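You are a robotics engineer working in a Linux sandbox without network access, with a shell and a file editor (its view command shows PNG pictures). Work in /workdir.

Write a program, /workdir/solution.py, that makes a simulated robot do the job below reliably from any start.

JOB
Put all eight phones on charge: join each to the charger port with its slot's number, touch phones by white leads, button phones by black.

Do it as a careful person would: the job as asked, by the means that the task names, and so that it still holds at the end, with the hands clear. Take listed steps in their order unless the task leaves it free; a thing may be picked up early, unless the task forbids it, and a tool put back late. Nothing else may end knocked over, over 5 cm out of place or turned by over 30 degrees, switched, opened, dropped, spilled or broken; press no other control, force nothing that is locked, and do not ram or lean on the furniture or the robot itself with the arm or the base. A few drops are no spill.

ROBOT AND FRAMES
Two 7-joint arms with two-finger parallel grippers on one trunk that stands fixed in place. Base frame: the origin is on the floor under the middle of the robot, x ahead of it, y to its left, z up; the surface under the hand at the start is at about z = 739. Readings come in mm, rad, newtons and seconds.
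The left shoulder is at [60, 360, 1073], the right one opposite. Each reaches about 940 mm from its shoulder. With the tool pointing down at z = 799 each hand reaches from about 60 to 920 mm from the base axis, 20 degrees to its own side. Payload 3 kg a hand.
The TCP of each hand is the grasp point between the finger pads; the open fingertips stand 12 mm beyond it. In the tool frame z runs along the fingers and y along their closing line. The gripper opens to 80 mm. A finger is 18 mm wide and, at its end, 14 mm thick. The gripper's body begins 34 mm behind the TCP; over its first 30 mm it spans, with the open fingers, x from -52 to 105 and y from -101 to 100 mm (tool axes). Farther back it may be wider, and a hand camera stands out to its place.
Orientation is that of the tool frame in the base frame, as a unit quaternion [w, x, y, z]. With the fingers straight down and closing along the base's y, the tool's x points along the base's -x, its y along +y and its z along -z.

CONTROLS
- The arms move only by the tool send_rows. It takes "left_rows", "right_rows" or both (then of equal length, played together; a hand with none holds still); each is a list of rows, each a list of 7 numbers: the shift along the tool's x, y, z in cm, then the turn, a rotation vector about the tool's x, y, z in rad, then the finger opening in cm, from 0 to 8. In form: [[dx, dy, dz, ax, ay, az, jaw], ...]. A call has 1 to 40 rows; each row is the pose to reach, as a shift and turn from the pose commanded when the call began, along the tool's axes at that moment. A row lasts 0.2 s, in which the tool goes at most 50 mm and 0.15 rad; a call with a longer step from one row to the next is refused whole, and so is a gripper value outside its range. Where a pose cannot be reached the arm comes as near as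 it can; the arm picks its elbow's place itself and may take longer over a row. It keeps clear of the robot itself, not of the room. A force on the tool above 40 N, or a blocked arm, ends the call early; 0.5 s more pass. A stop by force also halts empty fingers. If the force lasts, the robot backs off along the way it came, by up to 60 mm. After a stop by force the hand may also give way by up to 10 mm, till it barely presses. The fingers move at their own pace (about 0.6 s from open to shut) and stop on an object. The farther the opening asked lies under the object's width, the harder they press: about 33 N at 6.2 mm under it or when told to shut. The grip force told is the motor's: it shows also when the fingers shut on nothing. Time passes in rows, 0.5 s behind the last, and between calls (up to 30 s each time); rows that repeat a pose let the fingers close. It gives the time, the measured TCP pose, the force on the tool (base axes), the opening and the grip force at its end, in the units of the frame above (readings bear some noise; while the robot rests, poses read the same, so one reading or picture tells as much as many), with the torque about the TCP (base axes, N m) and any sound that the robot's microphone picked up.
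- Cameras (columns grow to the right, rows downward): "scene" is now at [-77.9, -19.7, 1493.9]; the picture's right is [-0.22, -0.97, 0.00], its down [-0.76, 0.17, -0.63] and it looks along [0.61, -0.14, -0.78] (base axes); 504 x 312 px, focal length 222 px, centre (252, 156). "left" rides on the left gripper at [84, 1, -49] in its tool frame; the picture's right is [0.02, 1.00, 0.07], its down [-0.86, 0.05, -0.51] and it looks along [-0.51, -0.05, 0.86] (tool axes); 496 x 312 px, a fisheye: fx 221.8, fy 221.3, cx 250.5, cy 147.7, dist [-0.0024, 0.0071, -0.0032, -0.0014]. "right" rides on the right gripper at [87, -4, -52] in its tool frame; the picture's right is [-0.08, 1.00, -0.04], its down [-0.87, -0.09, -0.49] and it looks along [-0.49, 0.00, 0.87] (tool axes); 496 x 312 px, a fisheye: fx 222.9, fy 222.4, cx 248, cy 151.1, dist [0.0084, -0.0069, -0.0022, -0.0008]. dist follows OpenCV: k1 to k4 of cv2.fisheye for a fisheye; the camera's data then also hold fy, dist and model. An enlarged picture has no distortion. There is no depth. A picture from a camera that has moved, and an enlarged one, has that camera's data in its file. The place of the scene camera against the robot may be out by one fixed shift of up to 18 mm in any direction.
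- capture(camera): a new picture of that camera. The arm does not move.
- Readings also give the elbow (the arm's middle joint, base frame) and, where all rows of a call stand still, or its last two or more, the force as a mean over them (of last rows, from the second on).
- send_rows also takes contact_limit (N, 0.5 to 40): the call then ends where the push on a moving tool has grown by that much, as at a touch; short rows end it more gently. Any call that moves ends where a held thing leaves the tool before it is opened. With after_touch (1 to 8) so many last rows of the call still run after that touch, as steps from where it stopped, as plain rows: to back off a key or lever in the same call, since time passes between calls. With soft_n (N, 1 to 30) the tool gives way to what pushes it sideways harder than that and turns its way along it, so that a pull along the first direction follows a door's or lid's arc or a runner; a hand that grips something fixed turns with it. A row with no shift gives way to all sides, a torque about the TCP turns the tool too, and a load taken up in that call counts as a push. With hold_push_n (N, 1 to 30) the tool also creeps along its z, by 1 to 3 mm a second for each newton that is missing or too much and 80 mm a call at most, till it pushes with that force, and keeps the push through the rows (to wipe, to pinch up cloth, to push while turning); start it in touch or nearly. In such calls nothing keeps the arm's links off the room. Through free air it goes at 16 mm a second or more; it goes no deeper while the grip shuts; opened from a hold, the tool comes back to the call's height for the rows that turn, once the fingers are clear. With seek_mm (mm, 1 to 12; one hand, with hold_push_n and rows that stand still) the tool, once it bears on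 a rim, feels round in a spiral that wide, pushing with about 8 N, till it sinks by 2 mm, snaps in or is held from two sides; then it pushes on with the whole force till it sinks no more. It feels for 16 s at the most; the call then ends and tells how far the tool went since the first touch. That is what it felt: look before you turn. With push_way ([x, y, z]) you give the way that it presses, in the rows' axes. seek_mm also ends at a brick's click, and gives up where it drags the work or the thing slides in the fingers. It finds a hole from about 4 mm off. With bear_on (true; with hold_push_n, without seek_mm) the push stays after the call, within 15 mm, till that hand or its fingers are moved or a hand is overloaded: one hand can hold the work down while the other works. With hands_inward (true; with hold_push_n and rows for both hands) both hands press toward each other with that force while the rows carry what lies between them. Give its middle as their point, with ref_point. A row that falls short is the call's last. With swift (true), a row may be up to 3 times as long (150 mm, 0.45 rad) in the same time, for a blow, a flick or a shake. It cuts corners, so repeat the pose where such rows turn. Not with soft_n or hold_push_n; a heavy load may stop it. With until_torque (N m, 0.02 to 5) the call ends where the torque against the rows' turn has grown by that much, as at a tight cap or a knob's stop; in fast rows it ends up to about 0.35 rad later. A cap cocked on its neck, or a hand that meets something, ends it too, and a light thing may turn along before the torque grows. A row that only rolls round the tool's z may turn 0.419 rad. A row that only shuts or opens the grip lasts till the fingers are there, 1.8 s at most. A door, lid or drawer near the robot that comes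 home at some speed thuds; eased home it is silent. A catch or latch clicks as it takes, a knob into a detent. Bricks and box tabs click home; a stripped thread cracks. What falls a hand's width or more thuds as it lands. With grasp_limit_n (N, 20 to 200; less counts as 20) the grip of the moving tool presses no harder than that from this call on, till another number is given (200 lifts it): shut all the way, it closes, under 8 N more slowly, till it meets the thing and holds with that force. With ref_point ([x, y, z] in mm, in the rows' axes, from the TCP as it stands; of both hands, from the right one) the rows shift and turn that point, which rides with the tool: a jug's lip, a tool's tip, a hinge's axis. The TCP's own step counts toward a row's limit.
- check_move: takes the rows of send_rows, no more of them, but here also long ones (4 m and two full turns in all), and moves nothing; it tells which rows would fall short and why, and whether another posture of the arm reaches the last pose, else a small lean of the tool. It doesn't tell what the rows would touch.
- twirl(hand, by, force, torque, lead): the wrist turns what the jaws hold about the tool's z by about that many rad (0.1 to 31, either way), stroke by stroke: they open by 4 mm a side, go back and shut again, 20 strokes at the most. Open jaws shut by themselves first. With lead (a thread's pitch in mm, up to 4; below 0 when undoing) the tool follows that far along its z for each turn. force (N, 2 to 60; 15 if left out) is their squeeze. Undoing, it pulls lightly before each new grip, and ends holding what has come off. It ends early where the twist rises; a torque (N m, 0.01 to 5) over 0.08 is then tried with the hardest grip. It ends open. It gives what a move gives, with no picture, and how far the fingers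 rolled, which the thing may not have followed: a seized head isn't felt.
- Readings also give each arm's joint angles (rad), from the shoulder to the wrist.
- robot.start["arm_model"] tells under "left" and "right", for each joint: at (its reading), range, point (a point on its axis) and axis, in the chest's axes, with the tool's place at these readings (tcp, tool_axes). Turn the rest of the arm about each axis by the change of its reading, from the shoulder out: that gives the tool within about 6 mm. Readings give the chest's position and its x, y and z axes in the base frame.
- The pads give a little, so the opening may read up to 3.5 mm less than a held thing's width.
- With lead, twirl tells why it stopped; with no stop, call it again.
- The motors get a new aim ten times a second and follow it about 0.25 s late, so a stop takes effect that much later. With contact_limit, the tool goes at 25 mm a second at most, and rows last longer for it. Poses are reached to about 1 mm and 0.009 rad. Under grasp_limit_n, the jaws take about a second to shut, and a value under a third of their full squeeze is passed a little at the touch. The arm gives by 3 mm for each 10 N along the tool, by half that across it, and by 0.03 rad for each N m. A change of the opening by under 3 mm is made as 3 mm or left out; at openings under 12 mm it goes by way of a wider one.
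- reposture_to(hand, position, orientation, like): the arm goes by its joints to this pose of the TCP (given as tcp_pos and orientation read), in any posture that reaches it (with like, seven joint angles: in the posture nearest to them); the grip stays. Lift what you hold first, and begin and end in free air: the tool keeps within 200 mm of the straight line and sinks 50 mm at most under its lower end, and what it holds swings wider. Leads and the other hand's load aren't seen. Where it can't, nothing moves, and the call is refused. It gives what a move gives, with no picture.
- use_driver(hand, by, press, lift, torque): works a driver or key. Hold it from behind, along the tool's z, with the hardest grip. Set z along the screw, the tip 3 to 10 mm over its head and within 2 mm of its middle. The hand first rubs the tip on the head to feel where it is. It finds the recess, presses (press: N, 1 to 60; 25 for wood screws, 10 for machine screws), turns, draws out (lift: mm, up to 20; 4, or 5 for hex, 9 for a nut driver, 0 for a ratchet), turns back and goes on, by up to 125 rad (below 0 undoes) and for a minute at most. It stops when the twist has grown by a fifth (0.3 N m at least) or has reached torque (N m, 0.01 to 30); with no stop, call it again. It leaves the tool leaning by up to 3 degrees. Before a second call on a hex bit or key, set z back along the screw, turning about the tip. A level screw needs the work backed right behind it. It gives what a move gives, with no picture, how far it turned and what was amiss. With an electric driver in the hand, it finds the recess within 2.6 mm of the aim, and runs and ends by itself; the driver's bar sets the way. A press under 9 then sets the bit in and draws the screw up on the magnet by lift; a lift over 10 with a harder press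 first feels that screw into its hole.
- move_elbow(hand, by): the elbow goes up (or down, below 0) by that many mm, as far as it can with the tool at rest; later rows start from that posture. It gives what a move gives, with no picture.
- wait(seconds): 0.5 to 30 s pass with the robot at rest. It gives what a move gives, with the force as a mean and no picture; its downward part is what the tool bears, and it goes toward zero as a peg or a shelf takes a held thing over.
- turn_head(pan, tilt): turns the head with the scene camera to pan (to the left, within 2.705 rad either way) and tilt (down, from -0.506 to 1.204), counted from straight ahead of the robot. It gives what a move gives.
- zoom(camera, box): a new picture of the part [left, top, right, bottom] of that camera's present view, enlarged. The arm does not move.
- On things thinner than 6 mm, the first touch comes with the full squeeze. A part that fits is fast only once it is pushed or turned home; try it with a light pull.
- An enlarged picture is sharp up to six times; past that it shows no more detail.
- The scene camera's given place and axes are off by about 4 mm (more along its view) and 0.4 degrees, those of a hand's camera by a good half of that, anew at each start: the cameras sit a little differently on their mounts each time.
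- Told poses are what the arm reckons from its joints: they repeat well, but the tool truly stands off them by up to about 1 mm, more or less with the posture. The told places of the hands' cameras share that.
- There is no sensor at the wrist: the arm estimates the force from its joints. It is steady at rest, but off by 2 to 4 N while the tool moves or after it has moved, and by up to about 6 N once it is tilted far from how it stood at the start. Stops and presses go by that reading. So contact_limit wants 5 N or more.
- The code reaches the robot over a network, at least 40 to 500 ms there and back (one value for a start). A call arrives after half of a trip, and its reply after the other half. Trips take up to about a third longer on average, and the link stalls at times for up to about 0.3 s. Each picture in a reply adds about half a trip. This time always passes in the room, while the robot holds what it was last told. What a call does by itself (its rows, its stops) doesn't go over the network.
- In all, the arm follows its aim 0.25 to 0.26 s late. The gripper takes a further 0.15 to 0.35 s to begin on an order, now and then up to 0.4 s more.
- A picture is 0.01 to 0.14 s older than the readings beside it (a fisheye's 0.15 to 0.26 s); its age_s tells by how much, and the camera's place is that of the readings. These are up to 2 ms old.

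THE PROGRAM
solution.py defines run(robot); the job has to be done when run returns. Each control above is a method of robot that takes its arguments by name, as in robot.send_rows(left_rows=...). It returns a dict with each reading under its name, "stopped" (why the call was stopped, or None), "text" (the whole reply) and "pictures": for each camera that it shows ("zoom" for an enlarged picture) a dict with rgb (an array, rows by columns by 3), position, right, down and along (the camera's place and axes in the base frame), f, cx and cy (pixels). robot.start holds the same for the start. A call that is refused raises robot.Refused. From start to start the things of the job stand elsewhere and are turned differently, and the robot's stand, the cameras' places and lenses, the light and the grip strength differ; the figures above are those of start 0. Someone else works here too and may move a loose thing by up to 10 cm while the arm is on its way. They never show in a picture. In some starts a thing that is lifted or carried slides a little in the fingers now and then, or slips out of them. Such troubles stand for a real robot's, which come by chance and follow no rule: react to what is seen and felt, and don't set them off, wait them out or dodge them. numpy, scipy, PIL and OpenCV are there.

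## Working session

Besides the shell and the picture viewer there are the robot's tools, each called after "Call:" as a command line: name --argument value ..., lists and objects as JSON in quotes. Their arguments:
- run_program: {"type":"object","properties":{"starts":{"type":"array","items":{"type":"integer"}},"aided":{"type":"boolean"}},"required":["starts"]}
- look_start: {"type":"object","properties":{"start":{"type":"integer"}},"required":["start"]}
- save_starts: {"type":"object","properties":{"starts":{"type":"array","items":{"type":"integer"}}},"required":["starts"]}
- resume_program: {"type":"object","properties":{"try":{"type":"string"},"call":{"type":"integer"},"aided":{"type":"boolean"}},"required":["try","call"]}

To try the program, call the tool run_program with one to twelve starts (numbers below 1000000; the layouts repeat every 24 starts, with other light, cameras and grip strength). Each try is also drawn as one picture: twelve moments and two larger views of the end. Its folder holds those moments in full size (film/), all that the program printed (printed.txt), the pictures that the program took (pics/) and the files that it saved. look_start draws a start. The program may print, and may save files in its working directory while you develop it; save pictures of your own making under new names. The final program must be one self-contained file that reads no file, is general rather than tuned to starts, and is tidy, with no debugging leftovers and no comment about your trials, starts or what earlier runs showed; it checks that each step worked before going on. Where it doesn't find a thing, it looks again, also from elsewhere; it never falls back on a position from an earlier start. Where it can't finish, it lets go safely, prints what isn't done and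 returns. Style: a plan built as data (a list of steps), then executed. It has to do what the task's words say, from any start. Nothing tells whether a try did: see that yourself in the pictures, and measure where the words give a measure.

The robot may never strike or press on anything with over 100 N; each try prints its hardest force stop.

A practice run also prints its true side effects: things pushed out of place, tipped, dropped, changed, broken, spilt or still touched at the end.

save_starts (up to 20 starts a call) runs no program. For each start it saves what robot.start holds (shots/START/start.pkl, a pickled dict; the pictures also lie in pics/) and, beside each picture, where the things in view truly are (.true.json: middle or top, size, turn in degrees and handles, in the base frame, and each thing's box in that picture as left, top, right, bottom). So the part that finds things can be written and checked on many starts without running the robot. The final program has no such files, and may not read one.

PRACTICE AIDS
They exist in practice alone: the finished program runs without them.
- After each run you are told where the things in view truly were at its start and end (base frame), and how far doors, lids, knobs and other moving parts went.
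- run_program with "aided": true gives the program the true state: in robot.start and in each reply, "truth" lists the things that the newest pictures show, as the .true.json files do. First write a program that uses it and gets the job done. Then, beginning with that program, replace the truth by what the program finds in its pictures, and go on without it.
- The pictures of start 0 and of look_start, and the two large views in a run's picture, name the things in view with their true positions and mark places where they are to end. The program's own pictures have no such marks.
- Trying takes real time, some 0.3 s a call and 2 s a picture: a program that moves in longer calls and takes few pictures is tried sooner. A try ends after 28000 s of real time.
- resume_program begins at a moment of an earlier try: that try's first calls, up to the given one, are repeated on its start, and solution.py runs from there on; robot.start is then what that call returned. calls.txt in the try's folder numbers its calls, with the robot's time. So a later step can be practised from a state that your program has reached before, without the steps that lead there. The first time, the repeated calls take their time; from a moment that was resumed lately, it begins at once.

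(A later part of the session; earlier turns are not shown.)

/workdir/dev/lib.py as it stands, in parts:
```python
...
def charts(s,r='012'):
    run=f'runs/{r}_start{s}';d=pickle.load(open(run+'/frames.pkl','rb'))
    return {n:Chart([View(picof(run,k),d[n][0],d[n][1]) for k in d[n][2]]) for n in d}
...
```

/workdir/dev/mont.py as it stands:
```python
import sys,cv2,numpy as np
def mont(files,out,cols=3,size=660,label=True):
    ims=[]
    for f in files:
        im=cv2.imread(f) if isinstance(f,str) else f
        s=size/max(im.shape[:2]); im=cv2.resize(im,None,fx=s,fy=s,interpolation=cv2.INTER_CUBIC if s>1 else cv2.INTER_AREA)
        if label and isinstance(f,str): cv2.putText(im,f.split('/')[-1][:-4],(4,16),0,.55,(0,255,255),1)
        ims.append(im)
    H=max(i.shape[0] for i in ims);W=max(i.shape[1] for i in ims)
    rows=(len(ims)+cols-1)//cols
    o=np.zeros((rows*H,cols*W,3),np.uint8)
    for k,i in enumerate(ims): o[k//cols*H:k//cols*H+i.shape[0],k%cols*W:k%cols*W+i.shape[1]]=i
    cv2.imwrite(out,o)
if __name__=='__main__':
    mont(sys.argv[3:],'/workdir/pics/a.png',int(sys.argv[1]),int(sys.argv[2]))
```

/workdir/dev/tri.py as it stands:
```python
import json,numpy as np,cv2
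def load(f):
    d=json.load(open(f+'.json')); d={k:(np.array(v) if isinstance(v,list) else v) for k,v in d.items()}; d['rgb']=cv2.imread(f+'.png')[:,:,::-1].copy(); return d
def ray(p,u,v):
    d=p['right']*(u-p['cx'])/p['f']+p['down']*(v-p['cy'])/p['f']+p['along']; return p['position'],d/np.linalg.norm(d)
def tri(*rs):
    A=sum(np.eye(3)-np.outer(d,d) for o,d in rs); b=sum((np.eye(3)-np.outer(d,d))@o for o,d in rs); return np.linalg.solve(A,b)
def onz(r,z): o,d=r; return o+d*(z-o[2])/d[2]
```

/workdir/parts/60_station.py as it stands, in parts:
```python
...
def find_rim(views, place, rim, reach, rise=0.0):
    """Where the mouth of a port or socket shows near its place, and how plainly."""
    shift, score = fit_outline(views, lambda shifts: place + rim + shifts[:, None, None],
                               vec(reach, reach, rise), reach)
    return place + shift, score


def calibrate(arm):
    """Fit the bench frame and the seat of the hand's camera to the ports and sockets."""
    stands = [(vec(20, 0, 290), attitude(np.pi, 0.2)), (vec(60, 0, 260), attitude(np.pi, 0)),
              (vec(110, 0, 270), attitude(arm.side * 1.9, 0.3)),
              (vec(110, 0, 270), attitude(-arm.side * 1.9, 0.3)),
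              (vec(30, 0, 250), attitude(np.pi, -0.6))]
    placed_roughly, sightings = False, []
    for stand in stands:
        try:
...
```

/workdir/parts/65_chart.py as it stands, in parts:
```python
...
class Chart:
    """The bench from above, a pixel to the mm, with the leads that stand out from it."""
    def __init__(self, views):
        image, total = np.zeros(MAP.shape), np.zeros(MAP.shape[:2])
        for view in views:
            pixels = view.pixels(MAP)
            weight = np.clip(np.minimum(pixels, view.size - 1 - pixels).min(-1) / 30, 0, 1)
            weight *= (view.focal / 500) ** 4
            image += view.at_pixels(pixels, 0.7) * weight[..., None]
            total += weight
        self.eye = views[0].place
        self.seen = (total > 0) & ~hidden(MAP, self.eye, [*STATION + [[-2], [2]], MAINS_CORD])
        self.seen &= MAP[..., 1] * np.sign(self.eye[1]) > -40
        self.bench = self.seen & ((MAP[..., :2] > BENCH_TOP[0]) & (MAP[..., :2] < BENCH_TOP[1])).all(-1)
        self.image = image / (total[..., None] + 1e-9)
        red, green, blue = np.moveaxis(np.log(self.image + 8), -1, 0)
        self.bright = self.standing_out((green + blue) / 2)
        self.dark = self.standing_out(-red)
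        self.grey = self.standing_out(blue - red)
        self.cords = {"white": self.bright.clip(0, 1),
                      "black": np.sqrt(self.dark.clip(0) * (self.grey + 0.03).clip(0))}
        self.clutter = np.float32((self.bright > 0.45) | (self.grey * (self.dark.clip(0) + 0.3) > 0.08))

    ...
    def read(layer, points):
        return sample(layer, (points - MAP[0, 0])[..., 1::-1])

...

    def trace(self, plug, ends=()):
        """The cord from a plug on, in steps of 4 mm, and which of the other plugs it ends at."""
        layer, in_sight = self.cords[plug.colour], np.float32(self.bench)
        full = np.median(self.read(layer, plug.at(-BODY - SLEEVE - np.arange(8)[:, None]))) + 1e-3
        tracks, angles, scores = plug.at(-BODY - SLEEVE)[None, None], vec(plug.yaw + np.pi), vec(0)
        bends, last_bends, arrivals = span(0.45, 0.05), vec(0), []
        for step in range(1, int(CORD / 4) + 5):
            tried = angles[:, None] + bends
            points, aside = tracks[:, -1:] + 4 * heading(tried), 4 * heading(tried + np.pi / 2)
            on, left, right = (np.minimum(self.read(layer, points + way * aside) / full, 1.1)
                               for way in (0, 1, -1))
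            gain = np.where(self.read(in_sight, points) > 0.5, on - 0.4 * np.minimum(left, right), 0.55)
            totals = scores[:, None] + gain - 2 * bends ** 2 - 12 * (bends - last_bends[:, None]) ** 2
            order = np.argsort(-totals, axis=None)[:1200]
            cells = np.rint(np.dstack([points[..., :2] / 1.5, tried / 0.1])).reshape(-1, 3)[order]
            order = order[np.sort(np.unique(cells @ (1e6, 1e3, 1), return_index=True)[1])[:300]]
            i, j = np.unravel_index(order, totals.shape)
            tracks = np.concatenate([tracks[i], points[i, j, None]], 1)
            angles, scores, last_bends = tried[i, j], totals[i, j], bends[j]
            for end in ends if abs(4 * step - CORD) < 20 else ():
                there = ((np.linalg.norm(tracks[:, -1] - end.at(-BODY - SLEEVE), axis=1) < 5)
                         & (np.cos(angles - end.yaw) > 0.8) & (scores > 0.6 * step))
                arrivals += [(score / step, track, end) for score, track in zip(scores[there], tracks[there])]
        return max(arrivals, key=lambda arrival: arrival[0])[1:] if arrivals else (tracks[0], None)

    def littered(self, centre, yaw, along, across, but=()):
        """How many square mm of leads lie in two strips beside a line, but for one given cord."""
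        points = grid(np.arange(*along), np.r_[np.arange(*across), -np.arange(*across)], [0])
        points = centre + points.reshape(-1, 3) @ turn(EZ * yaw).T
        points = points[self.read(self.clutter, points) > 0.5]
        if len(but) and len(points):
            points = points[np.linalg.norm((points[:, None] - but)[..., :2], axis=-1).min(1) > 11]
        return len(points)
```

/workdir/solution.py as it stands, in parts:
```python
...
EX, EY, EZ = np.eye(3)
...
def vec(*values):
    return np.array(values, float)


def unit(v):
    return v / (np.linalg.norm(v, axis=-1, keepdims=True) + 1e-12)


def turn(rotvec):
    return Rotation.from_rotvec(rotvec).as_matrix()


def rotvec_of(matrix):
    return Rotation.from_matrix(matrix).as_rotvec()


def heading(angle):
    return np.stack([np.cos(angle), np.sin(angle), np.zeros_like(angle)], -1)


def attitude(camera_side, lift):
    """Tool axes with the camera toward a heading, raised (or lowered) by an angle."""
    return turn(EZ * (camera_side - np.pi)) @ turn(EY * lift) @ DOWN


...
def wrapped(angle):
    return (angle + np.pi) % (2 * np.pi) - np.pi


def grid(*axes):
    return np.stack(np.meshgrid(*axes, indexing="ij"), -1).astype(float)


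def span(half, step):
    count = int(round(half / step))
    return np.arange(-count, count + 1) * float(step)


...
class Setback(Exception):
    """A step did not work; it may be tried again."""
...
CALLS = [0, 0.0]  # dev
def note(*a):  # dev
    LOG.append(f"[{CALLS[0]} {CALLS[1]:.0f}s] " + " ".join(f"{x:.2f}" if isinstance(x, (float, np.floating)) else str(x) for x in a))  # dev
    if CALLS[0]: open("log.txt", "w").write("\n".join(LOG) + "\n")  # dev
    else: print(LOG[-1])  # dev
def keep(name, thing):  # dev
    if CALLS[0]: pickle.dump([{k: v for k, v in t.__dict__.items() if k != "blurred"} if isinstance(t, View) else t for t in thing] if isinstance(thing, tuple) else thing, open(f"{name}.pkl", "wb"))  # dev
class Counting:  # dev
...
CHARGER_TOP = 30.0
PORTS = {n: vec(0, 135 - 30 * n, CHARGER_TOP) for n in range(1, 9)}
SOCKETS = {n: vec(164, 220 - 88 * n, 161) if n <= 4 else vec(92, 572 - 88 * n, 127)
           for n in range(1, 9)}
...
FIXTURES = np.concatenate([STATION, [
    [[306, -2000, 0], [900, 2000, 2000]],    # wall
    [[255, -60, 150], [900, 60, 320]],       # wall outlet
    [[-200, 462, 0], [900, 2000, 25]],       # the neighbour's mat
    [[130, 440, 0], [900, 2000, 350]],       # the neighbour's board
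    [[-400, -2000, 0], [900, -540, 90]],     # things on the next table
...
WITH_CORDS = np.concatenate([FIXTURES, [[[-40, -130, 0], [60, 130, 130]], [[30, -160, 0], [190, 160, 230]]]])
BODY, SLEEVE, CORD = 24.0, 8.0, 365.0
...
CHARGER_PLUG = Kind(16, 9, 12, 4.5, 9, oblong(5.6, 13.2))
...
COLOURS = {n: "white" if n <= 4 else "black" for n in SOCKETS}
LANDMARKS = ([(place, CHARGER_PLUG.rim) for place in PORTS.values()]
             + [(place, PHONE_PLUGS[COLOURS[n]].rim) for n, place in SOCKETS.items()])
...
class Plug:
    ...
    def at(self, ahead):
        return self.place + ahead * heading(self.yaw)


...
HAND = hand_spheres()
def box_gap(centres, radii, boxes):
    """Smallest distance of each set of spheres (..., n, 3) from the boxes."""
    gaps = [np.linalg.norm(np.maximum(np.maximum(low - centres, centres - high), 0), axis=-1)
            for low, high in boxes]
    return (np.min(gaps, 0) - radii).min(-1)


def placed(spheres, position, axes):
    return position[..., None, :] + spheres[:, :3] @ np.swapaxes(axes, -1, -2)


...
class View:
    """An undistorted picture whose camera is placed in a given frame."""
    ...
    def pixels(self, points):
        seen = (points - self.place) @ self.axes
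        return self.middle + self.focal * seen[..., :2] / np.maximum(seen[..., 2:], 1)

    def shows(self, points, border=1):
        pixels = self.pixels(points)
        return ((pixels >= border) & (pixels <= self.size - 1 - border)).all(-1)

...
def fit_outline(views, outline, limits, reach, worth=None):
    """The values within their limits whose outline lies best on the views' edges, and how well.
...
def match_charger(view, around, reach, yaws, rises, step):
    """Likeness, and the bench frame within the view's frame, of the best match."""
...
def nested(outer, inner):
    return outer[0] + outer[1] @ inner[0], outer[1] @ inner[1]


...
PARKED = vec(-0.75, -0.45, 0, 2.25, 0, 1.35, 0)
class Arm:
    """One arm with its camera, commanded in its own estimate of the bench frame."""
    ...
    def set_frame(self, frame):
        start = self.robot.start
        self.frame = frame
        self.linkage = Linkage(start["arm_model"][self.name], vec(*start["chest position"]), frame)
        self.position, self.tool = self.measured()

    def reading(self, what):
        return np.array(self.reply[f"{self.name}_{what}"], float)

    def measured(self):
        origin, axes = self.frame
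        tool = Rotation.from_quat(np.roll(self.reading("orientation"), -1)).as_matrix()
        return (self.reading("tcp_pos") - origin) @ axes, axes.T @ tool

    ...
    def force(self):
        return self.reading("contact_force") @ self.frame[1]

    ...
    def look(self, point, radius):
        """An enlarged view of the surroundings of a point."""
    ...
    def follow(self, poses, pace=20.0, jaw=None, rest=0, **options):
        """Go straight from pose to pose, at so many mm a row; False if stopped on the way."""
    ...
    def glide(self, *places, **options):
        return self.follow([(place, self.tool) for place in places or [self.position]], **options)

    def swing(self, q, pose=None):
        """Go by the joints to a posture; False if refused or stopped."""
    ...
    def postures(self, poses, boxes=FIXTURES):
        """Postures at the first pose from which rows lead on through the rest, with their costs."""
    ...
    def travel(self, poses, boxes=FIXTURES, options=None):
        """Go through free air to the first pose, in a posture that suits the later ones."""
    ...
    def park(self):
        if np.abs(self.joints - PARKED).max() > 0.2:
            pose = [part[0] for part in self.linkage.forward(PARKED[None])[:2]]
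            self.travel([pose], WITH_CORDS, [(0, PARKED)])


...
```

View /workdir/pics/a.png

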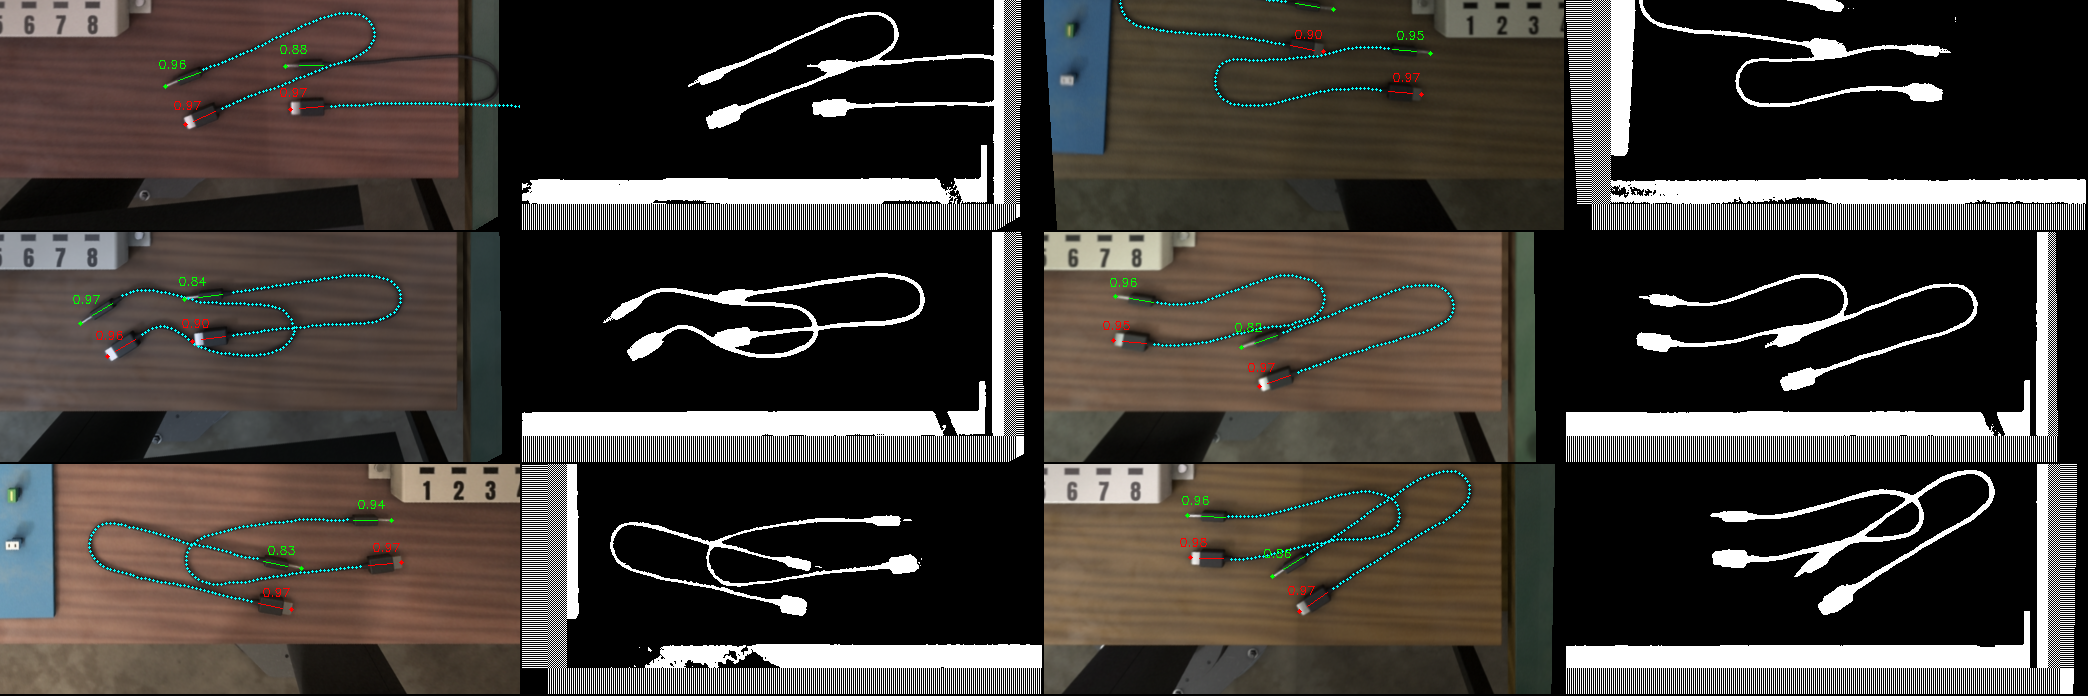

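```bash
cd /workdir && python3 - <<'EOF'
s=open('parts/65_chart.py').read()
a=s.index("    def trace("); b=s.index("    def littered(")
s=s[:a]+'''    def trace(self, plug, end=None):
        """The cord from a plug on, in steps of 4 mm, and how plainly it shows (up to an end plug)."""
        layer, in_sight = self.cords[plug.colour], np.float32(self.bench)
        full = np.median(self.read(layer, plug.at(-BODY - SLEEVE - np.arange(8)[:, None]))) + 1e-3
        tracks, angles, scores = plug.at(-BODY - SLEEVE)[None, None], vec(plug.yaw + np.pi), vec(0)
        bends, last_bends, arrivals = span(0.45, 0.05), vec(0), []
        for step in range(1, int(CORD / 4) + 5):
            tried = angles[:, None] + bends
            points, aside = tracks[:, -1:] + 4 * heading(tried), 4 * heading(tried + np.pi / 2)
            on, left, right = (np.minimum(self.read(layer, points + way * aside) / full, 1.1)
                               for way in (0, 1, -1))
            gain = np.where(self.read(in_sight, points) > 0.5, on - 0.4 * np.minimum(left, right), 0.55)
            totals = scores[:, None] + gain - 2 * bends ** 2 - 12 * (bends - last_bends[:, None]) ** 2
            if end:
                to_go = np.linalg.norm(points - end.at(-BODY - SLEEVE), axis=-1)
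                totals -= 0.3 * (to_go - max(CORD + 8 - 4 * step, 5)).clip(0)
            order = np.argsort(-totals, axis=None)[:4000]
            cells = np.rint(np.dstack([points[..., :2] / 2.5, tried / 0.2])).reshape(-1, 3)[order]
            order = order[np.sort(np.unique(cells @ (1e6, 1e3, 1), return_index=True)[1])[:700]]
            i, j = np.unravel_index(order, totals.shape)
            tracks = np.concatenate([tracks[i], points[i, j, None]], 1)
            angles, scores, last_bends = tried[i, j], totals[i, j], bends[j]
            if end and abs(4 * step - CORD) < 20:
                there = (to_go[i, j] < 5) & (np.cos(angles - end.yaw) > 0.8)
                arrivals += list(zip(tracks[there], scores[there] / step))
        return max(arrivals, key=lambda arrival: arrival[1], default=(tracks[0], 0.0))

'''+s[b:]
s=s.replace("self.clutter = np.float32((self.bright > 0.45) | (self.grey * (self.dark.clip(0) + 0.3) > 0.08))","covered = (self.bright > 0.45) | (self.grey * (self.dark.clip(0) + 0.3) > 0.08)\n        self.clutter = np.float32(covered & self.bench)")
open('parts/65_chart.py','w').write(s)

s=open('parts/60_station.py').read()
a=s.index("def calibrate(")
s=s[:a]+'''def sight_station(arm):
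    """Pictures of the ports and sockets with the hand turned several ways."""
    stands = [(vec(20, 0, 290), attitude(np.pi, 0.2)), (vec(60, 0, 260), attitude(np.pi, 0)),
              (vec(110, 0, 270), attitude(arm.side * 1.9, 0.3)),
              (vec(110, 0, 270), attitude(-arm.side * 1.9, 0.3)),
              (vec(30, 0, 250), attitude(np.pi, -0.6))]
    sights = [(CHARGER_TOP * EZ, 130), (vec(128, 88, 144), 85), (vec(128, -88, 144), 85)]
    likeness, pictures = 0.0, []
    for stand in stands:
        try:
            arm.travel([stand])
        except Setback:
            continue
        if likeness < 0.65:
            likeness, frame = match_charger(arm.look(CHARGER_TOP * EZ, 190), 0 * EZ, (50, 50),
                                            np.radians(span(4, 0.5)), span(21, 3), 2)
            arm.set_frame(nested(arm.frame, frame) if likeness >= 0.65 else arm.frame)
        else:
            pictures += [arm.look(middle, radius).picture for middle, radius in sights
                         if unit(arm.camera_place - middle)[2] > 0.55]
    return pictures


def fit_station(arm, pictures, reach):
    """Fit the bench frame and the seat of the hand's camera to the ports and sockets."""
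    sightings = []
    for picture in pictures:
        view = View(picture, arm.frame, arm.mount_error)
        for index, (place, rim) in enumerate(LANDMARKS):
            if view.shows(place, 25) and unit(view.place - place)[2] > 0.55:
                found, score = find_rim([view], place, rim, reach)
                if score > 0.4:
                    sightings.append((picture, index, view.pixels(found), view.scale(found)))
    if len(sightings) < 20:
        raise Setback(f"the {arm.name} hand sees too little of the station")

    def misfit(values):
        frame = nested(arm.frame, (values[:3], turn(EZ * values[3] / 300)))
        mount_error = values[4:10] / (1, 1, 1, 300, 300, 300)
        places = np.array([place for place, _ in LANDMARKS])
        places[8:] = places[8:] @ turn(EZ * values[10] / 300) + values[11:]
        misses = [(View(picture, frame, mount_error).pixels(places[index]) - pixel) / scale
                  for picture, index, pixel, scale in sightings]
        doubts = values[4:] * np.r_[[0.12] * 3, [0.25] * 3, [0.8] * 4]
        return np.r_[np.ravel(misses), doubts], frame, mount_error, places

    best = least_squares(lambda values: misfit(values)[0], np.zeros(14), loss="soft_l1", f_scale=0.3)
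    misses, frame, arm.mount_error, places = misfit(best.x)
    arm.sockets = dict(zip(SOCKETS, places[8:]))
    arm.set_frame(frame)
    note("calibrated", arm.name, len(sightings), np.median(np.abs(misses)), (np.abs(misses) > 1.5).sum(), best.x, frame[0], rotvec_of(frame[1])[2])  # dev
    return np.median(np.abs(misses))


def calibrate(arm):
    arm.other.park()
    pictures = sight_station(arm)
    fit_station(arm, pictures, 9)
    if fit_station(arm, pictures, 3) > 0.5:
        raise Setback(f"the {arm.name} hand's pictures of the station do not agree")


'''
open('parts/60_station.py','w').write(s)
EOF
cat > parts/70_handle.py <<'EOF'
# ---------------------------------------------------------------- handling a plug

LEAN = np.radians(50)   # of the fingers over a lying plug; a quarter turn less stands it upright
GRIP_BACK = 18.0
UPRIGHT = np.column_stack([-EZ, -EY, -EX])
PROBES = [(0, 0), (1.5, 0), (-1.5, 0), (3, 0), (-3, 0), (0, 1.3), (0, -1.3), (4.5, 0), (-4.5, 0)]


def finger_drop(tool):
    """How far the fingers reach under the TCP."""
    return 12 * abs(tool[2, 2]) + 9 * abs(tool[2, 0])


def raised(pose, height):
    return pose[0] + height * EZ, pose[1]


def plug_edges(kind):
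    """The outline of a plug as seen on its broad side."""
    half, top = kind.width / 2, kind.thick / 2 - 1
    pin_half, pin_top = kind.pin_width / 2, kind.pin_thick / 2 - 0.5
    edges = np.array([[(-1.5, half, top), (-6, half, top)], [(-6, half, top), (-BODY + 1.5, half, top)],
                      [(0, 0, top), (0, half - 1.5, top)], [(-BODY, 3, top), (-BODY, half - 1, top)],
                      [(1, pin_half, pin_top), (kind.pin - 2, pin_half, pin_top)],
                      [(kind.pin, 0, pin_top / 2), (kind.pin, pin_half * 0.6, pin_top / 2)]])
    return np.concatenate([edges, edges * (1, -1, 1)])


def fit_plug(view, kind, pose, limits):
    """The plug's pose near a given one, and how well it shows; limits in mm and rad along its axes."""
    edges = plug_edges(kind)

    def outline(values):
        moved = edges @ np.swapaxes(turn(values[:, 3:]), 1, 2)[:, None] + values[:, None, None, :3]
        return pose[0] + moved @ pose[1].T

    values, score = fit_outline([view], outline, limits, limits[:2].max())
    note("fit", view.picture["call"], kind.width, score, values[:3], np.degrees(values[3:]))  # dev
    keep(f"fit{view.picture['call']}", (view, kind.width, nested(pose, (values[:3], turn(values[3:]))), pose, limits))  # dev
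    return nested(pose, (values[:3], turn(values[3:]))), score


def look_closer(arm, plug):
    """Correct the place of the plug that lies under the hand."""
    pose, score = fit_plug(arm.look(plug.at(-8), 34), plug.kind,
                           (plug.place, turn(EZ * plug.yaw)), vec(6, 6, 0, 0, 0, 0.15))
    if score < 0.3:
        raise Setback("the plug is not where it was")
    plug.place, plug.yaw = pose[0], rotvec_of(pose[1])[2]


def touch_bench(arm, pose):
    """Bring the open fingers down till they rest on something; returns how far above the pose."""
    if not arm.follow([raised(pose, 20), raised(pose, 6)], pace=10):
        raise Setback("the fingers met something above the bench")
    arm.follow([raised(pose, -6)], pace=1.0, contact_limit=6)
    note("touch", arm.measured()[0][2] - pose[0][2], arm.force)  # dev
    return arm.measured()[0][2] - pose[0][2]


def close_on(arm, width):
    arm.glide(jaw=0, rest=2)
    note("closed", width, arm.opening, arm.reading("finger_force"))  # dev
    check_grip(arm, width)


def check_grip(arm, width):
    if abs(arm.opening + 0.8 - width) > 1.2:
        raise Setback("the fingers do not hold what they should")


def grasp_pose(plug):
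    tool = attitude(plug.yaw, LEAN)
    return vec(*plug.at(-GRIP_BACK)[:2], finger_drop(tool)), tool


def relative(pose, hand):
    return (pose[0] - hand[0]) @ hand[1], hand[1].T @ pose[1]


def pick(arm, plug):
    """From above the plug, take it with leaning fingers; returns its pose in the tool frame."""
    arm.follow([raised(grasp_pose(plug), 25)], jaw=plug.kind.width + 8)
    look_closer(arm, plug)
    grasp = grasp_pose(plug)
    floor = touch_bench(arm, grasp)
    arm.follow([raised(grasp, floor + 0.6)])
    close_on(arm, plug.kind.width)
    on_cord = floor > 2
    lying = (plug.place + (floor - 3.3 * on_cord) * EZ, turn(EZ * plug.yaw))
    place, axes = relative(lying, arm.measured())
    return place * (1, 0, 1), axes


def measure_held(arm, kind, held):
    """Look how the plug sits in the fingers now."""
    check_grip(arm, kind.width)
    expected = nested(arm.measured(), held)
    view = arm.look(expected[0] - 6 * expected[1][:, 0], 27)
    fit_plug(view, kind, expected, vec(5, 2, 4, 0, 0.2, 0.02))  # dev
    pose, score = fit_plug(view, kind, expected, vec(5, 2, 0, 0, 0, 0.02))
    return relative((pose[0], expected[1]), arm.measured())


def poised(mouth, kind, held, depth=0.0):
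    """The tool's pose that has the plug upright with its tip that deep in the mouth."""
    tool = UPRIGHT @ held[1].T
    return mouth + (kind.pin - depth) * EZ - tool @ held[0], tool


def seat(arm, mouth, kind, held):
    """From just above the mouth, feel the held plug in and push it till it snaps home."""
    def push(aim, depth):
        arm.follow([poised(aim, kind, held, depth)], pace=1.5)
        check_grip(arm, kind.width)
        off = arm.measured()[0] - poised(aim, kind, held)[0]
        note("  push", aim[:2] - mouth[:2], depth, "off", off, arm.force, "snap" in arm.reply["text"])  # dev
        return off * (1, 1, 0), -off[2], "heard: snap" in arm.reply["text"]

    lag, _, _ = push(mouth, -2.5)
    for probe in PROBES:
        aim = mouth + vec(*probe, 0) - lag
        push(aim, -2.5)
        unloaded, depth = arm.force[2], 6.0
        _, sunk, snapped = push(aim, depth)
        while sunk > 1.4 and not snapped and arm.force[2] - unloaded < 29 and depth < kind.pin + 17:
            depth += 2.5
            _, sunk, snapped = push(aim, depth)
        if snapped:
            note("SEATED", kind.width, probe, sunk, arm.force[2] - unloaded)  # dev
            return
        push(aim, -2.5)
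    raise Setback("the plug does not go in")


def let_go(arm, kind, aside):
    """Open the fingers a little and draw them off the seated plug, away from its neighbour."""
    arm.glide(arm.measured()[0])
    arm.glide(arm.position + 0.7 * aside * EY, jaw=kind.width + 2.6, rest=2)
    arm.glide(arm.position + vec(-16, 0, 2), pace=8)


def choose(arms, variants, boxes=FIXTURES):
    """The first of the variants (lists of poses) that an arm can follow, with the arm best at it."""
    for poses in variants:
        options = {arm: arm.postures(poses, boxes) for arm in arms}
        able = [arm for arm in arms if options[arm]]
        note("options", {arm.name: [round(float(c), 1) for c, _ in options[arm][:3]] for arm in arms})  # dev
        if able:
            arm = min(able, key=lambda arm: options[arm][0][0])
            return arm, poses, options[arm]
    return None


def survey(arm):
    """Chart the bench on the arm's own side."""
    arm.other.park()
    arm.travel([(vec(100, arm.side * 230, 390), attitude(arm.side * np.pi / 2, 0.17))], WITH_CORDS)
    tiles = [(50, 200, 340), (-75, 90, 165), (-75, 340, 165), (180, 340, 165), (200, 120, 165)]
    chart = Chart([arm.look(vec(x, arm.side * y, 0), radius) for x, y, radius in tiles])
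    cv2.imwrite(f"chart{CALLS[0]:04d}.png", chart.image[::-1, ::-1, ::-1].astype(np.uint8))  # dev
    return chart


EOF
cat > parts/80_job.py <<'EOF'
# ---------------------------------------------------------------- moving a lead on the bench

@dataclass
class Hold:
    """A place to take a lead, so far behind a plug; yaw is the way toward that plug's tip."""
    behind: float
    centre: np.ndarray
    yaw: float
    width: float
    camera_side: float
    lift: float
    litter: float

    def pose(self, centre, turned=0.0):
        tool = attitude(self.camera_side + turned, self.lift)
        return vec(*(centre - 5 * tool[:, 2])[:2], finger_drop(tool)), tool


def holds_on(chart, plug, cord):
    """The places where the hand has room to take the lead, the best first."""
    holds = []
    for flip, lift in ((0, 0), (np.pi, 0), (0, LEAN), (np.pi, -0.3)):
        half = plug.kind.width / 2
        litter = chart.littered(plug.at(-11), plug.yaw, (-10, 11), (half + 3.5, half + 19))
        holds.append(Hold(0, plug.at(-11), plug.yaw, 2 * half, plug.yaw + flip, lift, litter))
    for i in range(4, 60, 3):
        yaw = np.arctan2(*(cord[i - 2] - cord[i + 2])[1::-1])
        if chart.read(chart.clutter, cord[i - 2:i + 3]).min() > 0.5:
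            for skew in (0, 0.5, -0.5):
                litter = chart.littered(cord[i], yaw + skew, (-10, 11), (6 + 10 * abs(skew), 26))
                holds += [Hold(21 + 4 * i, cord[i], yaw + skew, 3.5, yaw + skew + flip, 0, litter)
                          for flip in (0, np.pi) if litter < 10]
    roomy = [hold for hold in holds
             if box_gap(placed(HAND, *hold.pose(hold.centre)), HAND[:, 3], FIXTURES) > 5]
    return sorted(roomy, key=lambda hold: hold.behind + min(hold.litter, 50))


def clear_spot(chart, cord, spots, wanted):
    """The spot, near the one wanted, that has the least of other leads around it."""
    return min(spots.reshape(-1, 3), key=lambda spot: np.linalg.norm(spot - wanted) + 0.6 * chart.littered(
        spot, np.pi / 2, (-25, 26), (0.5, 36), cord))


def laying_out(hold, lane, far_end, spot):
    """Ways to lift a lead clear and lay it straight along a lane, the held end toward the charger."""
    start, height = hold.pose(hold.centre), 440 - min(hold.behind, 180)
    above = vec(min(start[0][0], 180), np.sign(start[0][1]) * max(abs(start[0][1]), 280), height)
    hang = vec(far_end[0], far_end[1] - 70 * lane, height)
    corners = [vec(-90, -200 * lane, height + 30), vec(-90, 200 * lane, height + 30)] * int(above[1] * lane < 0)
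    least = wrapped(-lane * np.pi / 2 - hold.yaw)
    for tilt in (0, 0.35, 0.7):
        for turned in (least, least - np.copysign(2 * np.pi, least))[:1 + (abs(least) > 2)]:
            leaning = turn(EX * lane * tilt)
            tools = [leaning @ attitude(hold.camera_side + share * turned, 0) for share in (0, 0.5, 1)]
            end = hold.pose(spot + lane * min(hold.behind, 60) * EY, turned)
            yield [raised(start, 110), start, raised(start, 50), (above, attitude(hold.camera_side, 0)),
                   *[(corner, tools[0]) for corner in corners],
                   (((corners or [above])[-1] + hang) / 2, tools[1]), (hang, tools[2]),
                   (hang - 75 * EZ, tools[2]), raised(end, 50), end]


def shifting(hold, lane, spot):
    """Ways to lay the free end of a plugged lead on a spot in the lane, pointing outward."""
    start = hold.pose(hold.centre)
    turned = wrapped(lane * np.pi / 2 - hold.yaw)
    end = hold.pose(spot - lane * hold.behind * EY, turned)
    yield [raised(start, 110), start, raised(start, 70),
           ((start[0] + end[0]) / 2 + 80 * EZ, attitude(hold.camera_side + turned / 2, 0)),
           raised(end, 50), end]


def move_lead(arms, plug, holds, ways):
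    """Take the lead at the first hold that an arm can manage, and put it down another way."""
    for hold in holds[:12]:
        choice = choose(arms, ways(hold))
        if choice:
            break
    else:
        raise Setback("no hand has room to take the lead")
    arm, poses, options = choice
    note("move_lead", arm.name, plug.colour, plug.kind.width, plug.place, np.degrees(plug.yaw), "hold", hold.behind, hold.lift, hold.litter, "to", poses[-1][0])  # dev
    arm.other.park()
    arm.travel(poses, WITH_CORDS, options)
    arm.follow([raised(poses[1], 30)], jaw=hold.width + (8 if hold.behind == 0 else 17))
    if hold.behind == 0:
        look_closer(arm, plug)
        hold.centre = plug.at(-11)
    grasp = hold.pose(hold.centre)
    rise = max(touch_bench(arm, grasp) + 0.7, 4.5 if hold.litter >= 10 else -9)
    arm.follow([raised(grasp, rise)])
    close_on(arm, hold.width)
    if not arm.follow(poses[2:-3], pace=25, rest=3):
        raise Setback("the hand was stopped with the lead")
    check_grip(arm, hold.width)
    arm.robot.zoom(camera="scene", box=[126, 78, 378, 234])  # dev
    arm.follow([*poses[-3:-1], raised(poses[-1], 14)])
    arm.follow([raised(poses[-1], rise + 2)], pace=5)
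    arm.glide(jaw=hold.width + 12, rest=2)
    arm.glide(arm.position + 100 * EZ, pace=30)


# ---------------------------------------------------------------- plugging in

def carrying(plug, mouth, approaches):
    """Ways to take a lying plug and bring it upright to the mouth, by one of the approaches."""
    grasp = grasp_pose(plug)
    end = poised(mouth, plug.kind, relative((plug.place, turn(EZ * plug.yaw)), grasp))
    for approach in approaches:
        entry = end[0] + approach[0]
        middle = vec(min(entry[0] - 25, -20), (grasp[0][1] + entry[1]) / 2, entry[2])
        halfway = attitude(plug.yaw + wrapped(np.pi - plug.yaw) / 2, 0)
        yield [raised(grasp, 100), grasp, raised(grasp, 60), (middle, halfway),
               *[(end[0] + offset, end[1]) for offset in approach], raised(end, -plug.kind.pin)]


def plug_in(arm, plug, poses, mouth, aside):
    """From above the plug, take it along the poses and seat it in the mouth."""
    kind = plug.kind
    held = pick(arm, plug)
    views = []
    for part in (poses[2:5], poses[5:6]):
        if not arm.follow(part):
            raise Setback("the hand was stopped with the plug")
        views.append(arm.look(mouth, 20))
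    held = measure_held(arm, kind, held)
    found, score = find_rim(views, mouth, kind.rim, 3.5, 3.5)
    note("mouth", arm.name, views[0].picture["call"], found - mouth, score, arm.joints)  # dev
    mouth = found if score > 0.42 else mouth
    if kind is CHARGER_PLUG:
        start = poses[5][0] - poses[6][0]
        arm.follow([poised(mouth + vec(x, y, 0), kind, held, -1.5)
                    for x, y in (start[:2], (0, 2.5 * aside))], pace=6)
    seat(arm, mouth, kind, held)
    let_go(arm, kind, aside)
    arm.look(mouth + 12 * EZ, 40)  # dev
    arm.follow([(arm.position + vec(-14, 8 * aside, 45), attitude(np.pi, -0.55)),
                (arm.position + vec(-30, 20 * aside, 130), attitude(np.pi, -0.2))])


class Job:
    def __init__(self, robot):
        self.robot = robot
        self.arms = left, right = Arm(robot, "left"), Arm(robot, "right")
        left.other, right.other = right, left
        self.arm_at = {1: left, -1: right}
        self.plugged = set()

    def clear_view(self):
        for arm in self.arms:
            if not arm.swing(PARKED):
                raise Setback(f"the {arm.name} arm can't be parked")

    def find_station(self):
        find_station(self.robot, self.arms)

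    def calibrate(self, side):
        calibrate(self.arm_at[side])

    def takeable(self, chart, plug, mouth, approaches):
        half = plug.kind.width / 2
        litter = chart.littered(plug.at(-GRIP_BACK), plug.yaw, (-5, 12), (half + 3.5, half + 19))
        note("takeable?", plug.kind.width, plug.place, np.degrees(plug.yaw), plug.likeness, "litter", litter)  # dev
        return litter < 10 and choose(self.arms, carrying(plug, mouth, approaches))

    def plug_charger(self, number, lane, side):
        colour, port, laid_at = COLOURS[number], PORTS[number], None
        aside = (number + 1 in self.plugged) - (number - 1 in self.plugged)
        approaches = [[vec(-ahead, 12 * lane, 55), vec(-ahead, offset * (aside or lane), 8)]
                      for ahead, offset in ((40, 2.5), (20, 2.5), (0, 12))]
        for _ in range(6):
            chart = survey(self.arm_at[side])
            plugs = chart.plugs(colour)
            chargers = [plug for plug in plugs if plug.kind is CHARGER_PLUG] or plugs
            note("plugs", number, [(p.kind.width, p.place[:2].round().tolist(), round(float(p.likeness), 2)) for p in plugs])  # dev
            if not chargers:
                side = -side
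                continue
            if laid_at is None:
                plug = min(chargers, key=lambda plug: plug.place[0] + 2 * chart.littered(
                    plug.at(-11), plug.yaw, (-10, 11), (11.5, 27)))
            else:
                plug = min(chargers, key=lambda plug: np.linalg.norm(plug.place - laid_at))
                choice = np.linalg.norm(plug.place - laid_at) < 50 and self.takeable(chart, plug, port, approaches)
                if choice:
                    arm, poses, options = choice
                    arm.other.park()
                    arm.travel(poses, WITH_CORDS, options)
                    plug_in(arm, plug, poses, port, aside)
                    self.plugged.add(number)
                    return
            cord = np.vstack([plug.at(vec(5, -5, -15, -25)[:, None]), chart.trace(plug)[0]])
            reach = min(lane * port[1] + 370, 400)
            far_end = clear_spot(chart, cord, grid(np.arange(-120, -29, 15), [lane * reach], [0]),
                                 vec(-70, lane * reach, 0))
            spot = clear_spot(chart, cord, grid(np.arange(-135, -64, 10), lane * vec(120, 140, 160, 180), [0]),
                              vec(-70, lane * 130, 0))
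            holds = holds_on(chart, plug, cord[4:])
            move_lead(self.arms, plug, holds, lambda hold: laying_out(hold, lane, far_end, spot))
            side, laid_at = lane, spot
        raise Setback(f"no {colour} lead could be taken")

    def plug_phone(self, number, lane):
        colour, port = COLOURS[number], PORTS[number]
        approaches = [[vec(-25, 0, 45), vec(-4, 0, 8)]]
        for _ in range(5):
            chart = survey(self.arm_at[lane])
            plugs = chart.plugs(colour)
            ends = [plug for plug in plugs if plug.kind is not CHARGER_PLUG
                    and np.linalg.norm(plug.place - port) < CORD + 60]
            note("plugs", number, [(p.kind.width, p.place[:2].round().tolist(), round(float(p.likeness), 2)) for p in plugs])  # dev
            if not ends:
                raise Setback("the lead's free end is not to be seen")
            taken = {end: max([chart.trace(plug, end)[1] for plug in plugs if plug.kind is CHARGER_PLUG],
                              default=0) for end in ends}
            note("taken", [round(float(t), 2) for t in taken.values()])  # dev
            plug = min(ends, key=lambda end: taken[end] - 2 * end.likeness)
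            choice = self.takeable(chart, plug, SOCKETS[number], approaches)
            if choice:
                arm, poses, options = choice
                arm.other.park()
                arm.travel(poses, WITH_CORDS, options)
                plug_in(arm, plug, poses, arm.sockets[number], 0)
                return
            cord = np.vstack([plug.at(vec(5, -5, -15, -25)[:, None]), chart.trace(plug)[0]])
            reach = min(lane * port[1] + 310, 380)
            spot = clear_spot(chart, cord[:40], grid(np.arange(-130, -9, 10), lane * (reach - vec(0, 25, 50, 75)), [0]),
                              vec(-60, lane * reach, 0))
            move_lead(self.arms, plug, holds_on(chart, plug, cord[4:]), lambda hold: shifting(hold, lane, spot))
        raise Setback("the lead's free end could not be taken")

    def withdraw(self):
        for arm in self.arms:
            arm.park()


PLAN = [("clear_view",), ("find_station",), ("calibrate", 1), ("calibrate", -1)]
for number, lane, side in ((7, -1, -1), (8, -1, -1), (6, 1, 1), (5, 1, 1), (4, 1, -1), (3, 1, -1), (2, 1, 1), (1, 1, 1)):
    PLAN += [("plug_charger", number, lane, side), ("plug_phone", number, lane)]
PLAN += [("withdraw",)]


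def run(robot):
    robot = Counting(robot)  # dev
    job = Job(robot)
    for name, *arguments in PLAN:
        note("STEP", name, *arguments)  # dev
        keep(f"state{CALLS[0]}", {arm.name: (arm.frame, arm.mount_error, arm.sockets) for arm in job.arms})  # dev
        try:
            getattr(job, name)(*arguments)
        except Setback as setback:
            print("Not done:", name, *arguments, setback)
            note("SETBACK", setback)  # dev
            return
EOF
cat parts/*.py > solution.py; python3 -c "import solution"; cat > /tmp/t.py <<'EOF'
exec(open('/workdir/dev/lib.py').read())
for s in (2,3,4,5,12):
    c=charts(s);row=[]
    for n,ch in c.items():
        for col in ('black','white'):
            P=ch.plugs(col,.78)
            for p in P:
                if p.kind is CHARGER_PLUG:
                    t=time.time(); row.append(col[0]+','.join(f"{ch.trace(p,e)[1]:.2f}@{np.linalg.norm(e.place-p.place):.0f}" for e in P if e.kind is not CHARGER_PLUG))
    print(s,*row)
print(time.time()-t)
EOF
python3 /tmp/t.py
```

```text
2 b0.80@42,0.00@129 b0.00@107,0.87@42 w0.94@42,0.41@272 w0.43@203,1.04@41 b0.78@42,0.51@126 b0.57@43,0.74@42 w0.44@73,0.95@42 w0.92@43,0.48@154
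3 b0.82@42,0.48@94 b0.55@140,0.87@42 w0.91@39,0.30@222 w0.45@142,1.00@42 b0.84@42,0.59@183 b0.69@130,0.94@42 w0.60@126,0.88@42 w0.94@43,0.62@71
4 b0.83@43,0.68@165 b0.68@125,0.00@50 w0.34@245,0.95@42,0.46@210 b0.40@153,0.80@43 b0.77@42,0.48@72 w0.88@42,0.55@102 w0.40@179,0.84@42
5 b0.85@43,0.00@120 b0.59@124,0.77@43 w0.36@200,0.88@42 w0.94@42,0.48@121 b0.00@127,0.54@51 b0.80@43,0.57@199 w0.31@257,0.92@42,0.45@217
12 b0.00@72,0.94@46 b0.97@45,0.00@107 b0.51@300,0.63@281 w0.38@239,0.95@42,0.62@207 b0.65@121,0.80@43 b0.95@41,0.00@70 w0.89@42,0.50@116 w0.34@201,0.90@43
0.35709381103515625
```

Call:
run_program --starts '[3,9,1]'

```text
start 3: the program ran to its end; ended at 103 s after 62 calls; force stops 0; side effects: none; picture: runs/014_start3/film.png
truly, at the start (base frame, mm): charging lead middle [568.0, 219.0, 740.0]; charger plug middle [548.0, 110.0, 742.0], turned -179.0 degrees; phone plug middle [590.0, 112.0, 742.0], turned -179.0 degrees; charging lead middle [700.0, 258.0, 740.0]; charger plug middle [633.0, 169.0, 742.0], turned 154.0 degrees; phone plug middle [672.0, 152.0, 742.0], turned 154.0 degrees; charging lead middle [560.0, -445.0, 740.0]; charger plug middle [533.0, -343.0, 742.0], turned 2.0 degrees; phone plug middle [569.0, -333.0, 742.0], turned 0.0 degrees; charging lead middle [755.0, -395.0, 740.0]; charger plug middle [708.0, -295.0, 742.0], turned 14.0 degrees; phone plug middle [749.0, -286.0, 742.0], turned 14.0 degrees; charging lead middle [405.0, 166.0, 740.0]; charger plug middle [399.0, 56.0, 742.0], turned -172.0 degrees; phone plug middle [441.0, 59.0, 742.0], turned -172.0 degrees; charging lead middle [508.0, 285.0, 740.0]
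truly, at the end (base frame, mm): charging lead middle [568.0, 219.0, 740.0]; charger plug middle [548.0, 110.0, 742.0], turned -179.0 degrees; phone plug middle [590.0, 112.0, 742.0], turned -179.0 degrees; charging lead middle [700.0, 258.0, 740.0]; charger plug middle [633.0, 169.0, 742.0], turned 154.0 degrees; phone plug middle [672.0, 152.0, 742.0], turned 154.0 degrees; charging lead middle [560.0, -445.0, 740.0]; charger plug middle [533.0, -343.0, 742.0], turned 2.0 degrees; phone plug middle [569.0, -333.0, 742.0], turned 0.0 degrees; charging lead middle [755.0, -395.0, 740.0]; charger plug middle [708.0, -295.0, 742.0], turned 14.0 degrees; charging lead middle [405.0, 166.0, 740.0]; charger plug middle [399.0, 56.0, 742.0], turned -172.0 degrees; phone plug middle [441.0, 59.0, 742.0], turned -172.0 degrees; charging lead middle [508.0, 285.0, 740.0]; charger plug middle [492.0, 181.0, 742.0], turned -180.0 degrees
[0 0s] STEP clear_view
Not done: plug_charger 7 -1 -1 the right arm finds no way

start 9: the program ran to its end; ended at 110 s after 62 calls; force stops 0; side effects: none; picture: runs/014_start9/film.png
truly, at the start (base frame, mm): charging lead middle [513.0, 236.0, 747.0]; charger plug middle [500.0, 126.0, 749.0], turned -176.0 degrees; phone plug middle [542.0, 130.0, 748.0], turned -176.0 degrees; charging lead middle [661.0, 292.0, 747.0]; charger plug middle [632.0, 185.0, 749.0], turned 176.0 degrees; phone plug middle [674.0, 183.0, 748.0], turned 176.0 degrees; charging lead middle [537.0, -406.0, 747.0]; charger plug middle [535.0, -295.0, 749.0], turned -10.0 degrees; phone plug middle [576.0, -304.0, 748.0], turned -10.0 degrees; charging lead middle [780.0, -397.0, 747.0]; charger plug middle [722.0, -307.0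, 749.0], turned 29.0 degrees; phone plug middle [759.0, -287.0, 748.0], turned 29.0 degrees; charging lead middle [331.0, 132.0, 747.0]; charger plug middle [322.0, 21.0, 749.0], turned -174.0 degrees; phone plug middle [364.0, 23.0, 749.0], turned -174.0 degrees; charging lead middle [382.0, 196.0, 747.0]
truly, at the end (base frame, mm): charging lead middle [513.0, 236.0, 747.0]; charger plug middle [500.0, 126.0, 749.0], turned -176.0 degrees; phone plug middle [542.0, 130.0, 748.0], turned -176.0 degrees; charging lead middle [661.0, 292.0, 747.0]; charger plug middle [632.0, 185.0, 749.0], turned 176.0 degrees; phone plug middle [674.0, 183.0, 748.0], turned 176.0 degrees; charging lead middle [537.0, -406.0, 747.0]; charger plug middle [535.0, -295.0, 749.0], turned -10.0 degrees; phone plug middle [576.0, -304.0, 748.0], turned -10.0 degrees; charging lead middle [780.0, -397.0, 747.0]; charger plug middle [722.0, -307.0, 749.0], turned 29.0 degrees; phone plug middle [759.0, -287.0, 748.0], turned 29.0 degrees; charging lead middle [331.0, 132.0, 747.0]; charger plug middle [322.0, 21.0, 749.0], turned -174.0 degrees; phone plug middle [364.0, 23.0, 749.0], turned -174.0 degrees; charging lead middle [382.0, 196.0, 747.0]
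[0 0s] STEP clear_view
Not done: plug_charger 7 -1 -1 the right arm finds no way

start 1: the program ran to its end; ended at 113 s after 77 calls; force stops 0; side effects: none; picture: runs/014_start1/film.png
truly, at the start (base frame, mm): charging lead middle [444.0, 23.0, 751.0]; charger plug middle [474.0, -92.0, 752.0], turned -158.0 degrees; phone plug middle [513.0, -51.0, 752.0], turned -161.0 degrees; charging lead middle [627.0, 1.0, 750.0]; phone plug middle [700.0, -80.0, 752.0], turned -149.0 degrees; charging lead middle [526.0, -615.0, 750.0]; charger plug middle [498.0, -508.0, 752.0], turned 4.0 degrees; phone plug middle [540.0, -506.0, 752.0], turned 4.0 degrees; charging lead middle [678.0, -606.0, 750.0]; charger plug middle [644.0, -501.0, 752.0], turned 7.0 degrees; phone plug middle [686.0, -497.0, 752.0], turned 7.0 degrees; charging lead middle [324.0, -30.0, 750.0]; charger plug middle [293.0, -136.0, 752.0], turned 175.0 degrees; phone plug middle [335.0, -142.0, 753.0], turned 175.0 degrees; charging lead middle [416.0, 43.0, 751.0]; charger plug middle [387.0, -63.0, 752.0], turned 172.0 degrees
truly, at the end (base frame, mm): charging lead middle [444.0, 23.0, 751.0]; charger plug middle [474.0, -92.0, 752.0], turned -158.0 degrees; phone plug middle [513.0, -51.0, 752.0], turned -161.0 degrees; charging lead middle [627.0, 1.0, 750.0]; phone plug middle [700.0, -80.0, 752.0], turned -149.0 degrees; charging lead middle [526.0, -615.0, 750.0]; charger plug middle [498.0, -508.0, 752.0], turned 4.0 degrees; phone plug middle [540.0, -506.0, 752.0], turned 4.0 degrees; charging lead middle [678.0, -606.0, 750.0]; charger plug middle [644.0, -501.0, 752.0], turned 7.0 degrees; phone plug middle [686.0, -497.0, 752.0], turned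 7.0 degrees; charging lead middle [324.0, -30.0, 750.0]; charger plug middle [293.0, -136.0, 752.0], turned 175.0 degrees; phone plug middle [335.0, -142.0, 753.0], turned 175.0 degrees; charging lead middle [416.0, 43.0, 751.0]; charger plug middle [387.0, -63.0, 752.0], turned 172.0 degrees
[0 0s] STEP clear_view
Not done: plug_charger 7 -1 -1 the right arm finds no way
```

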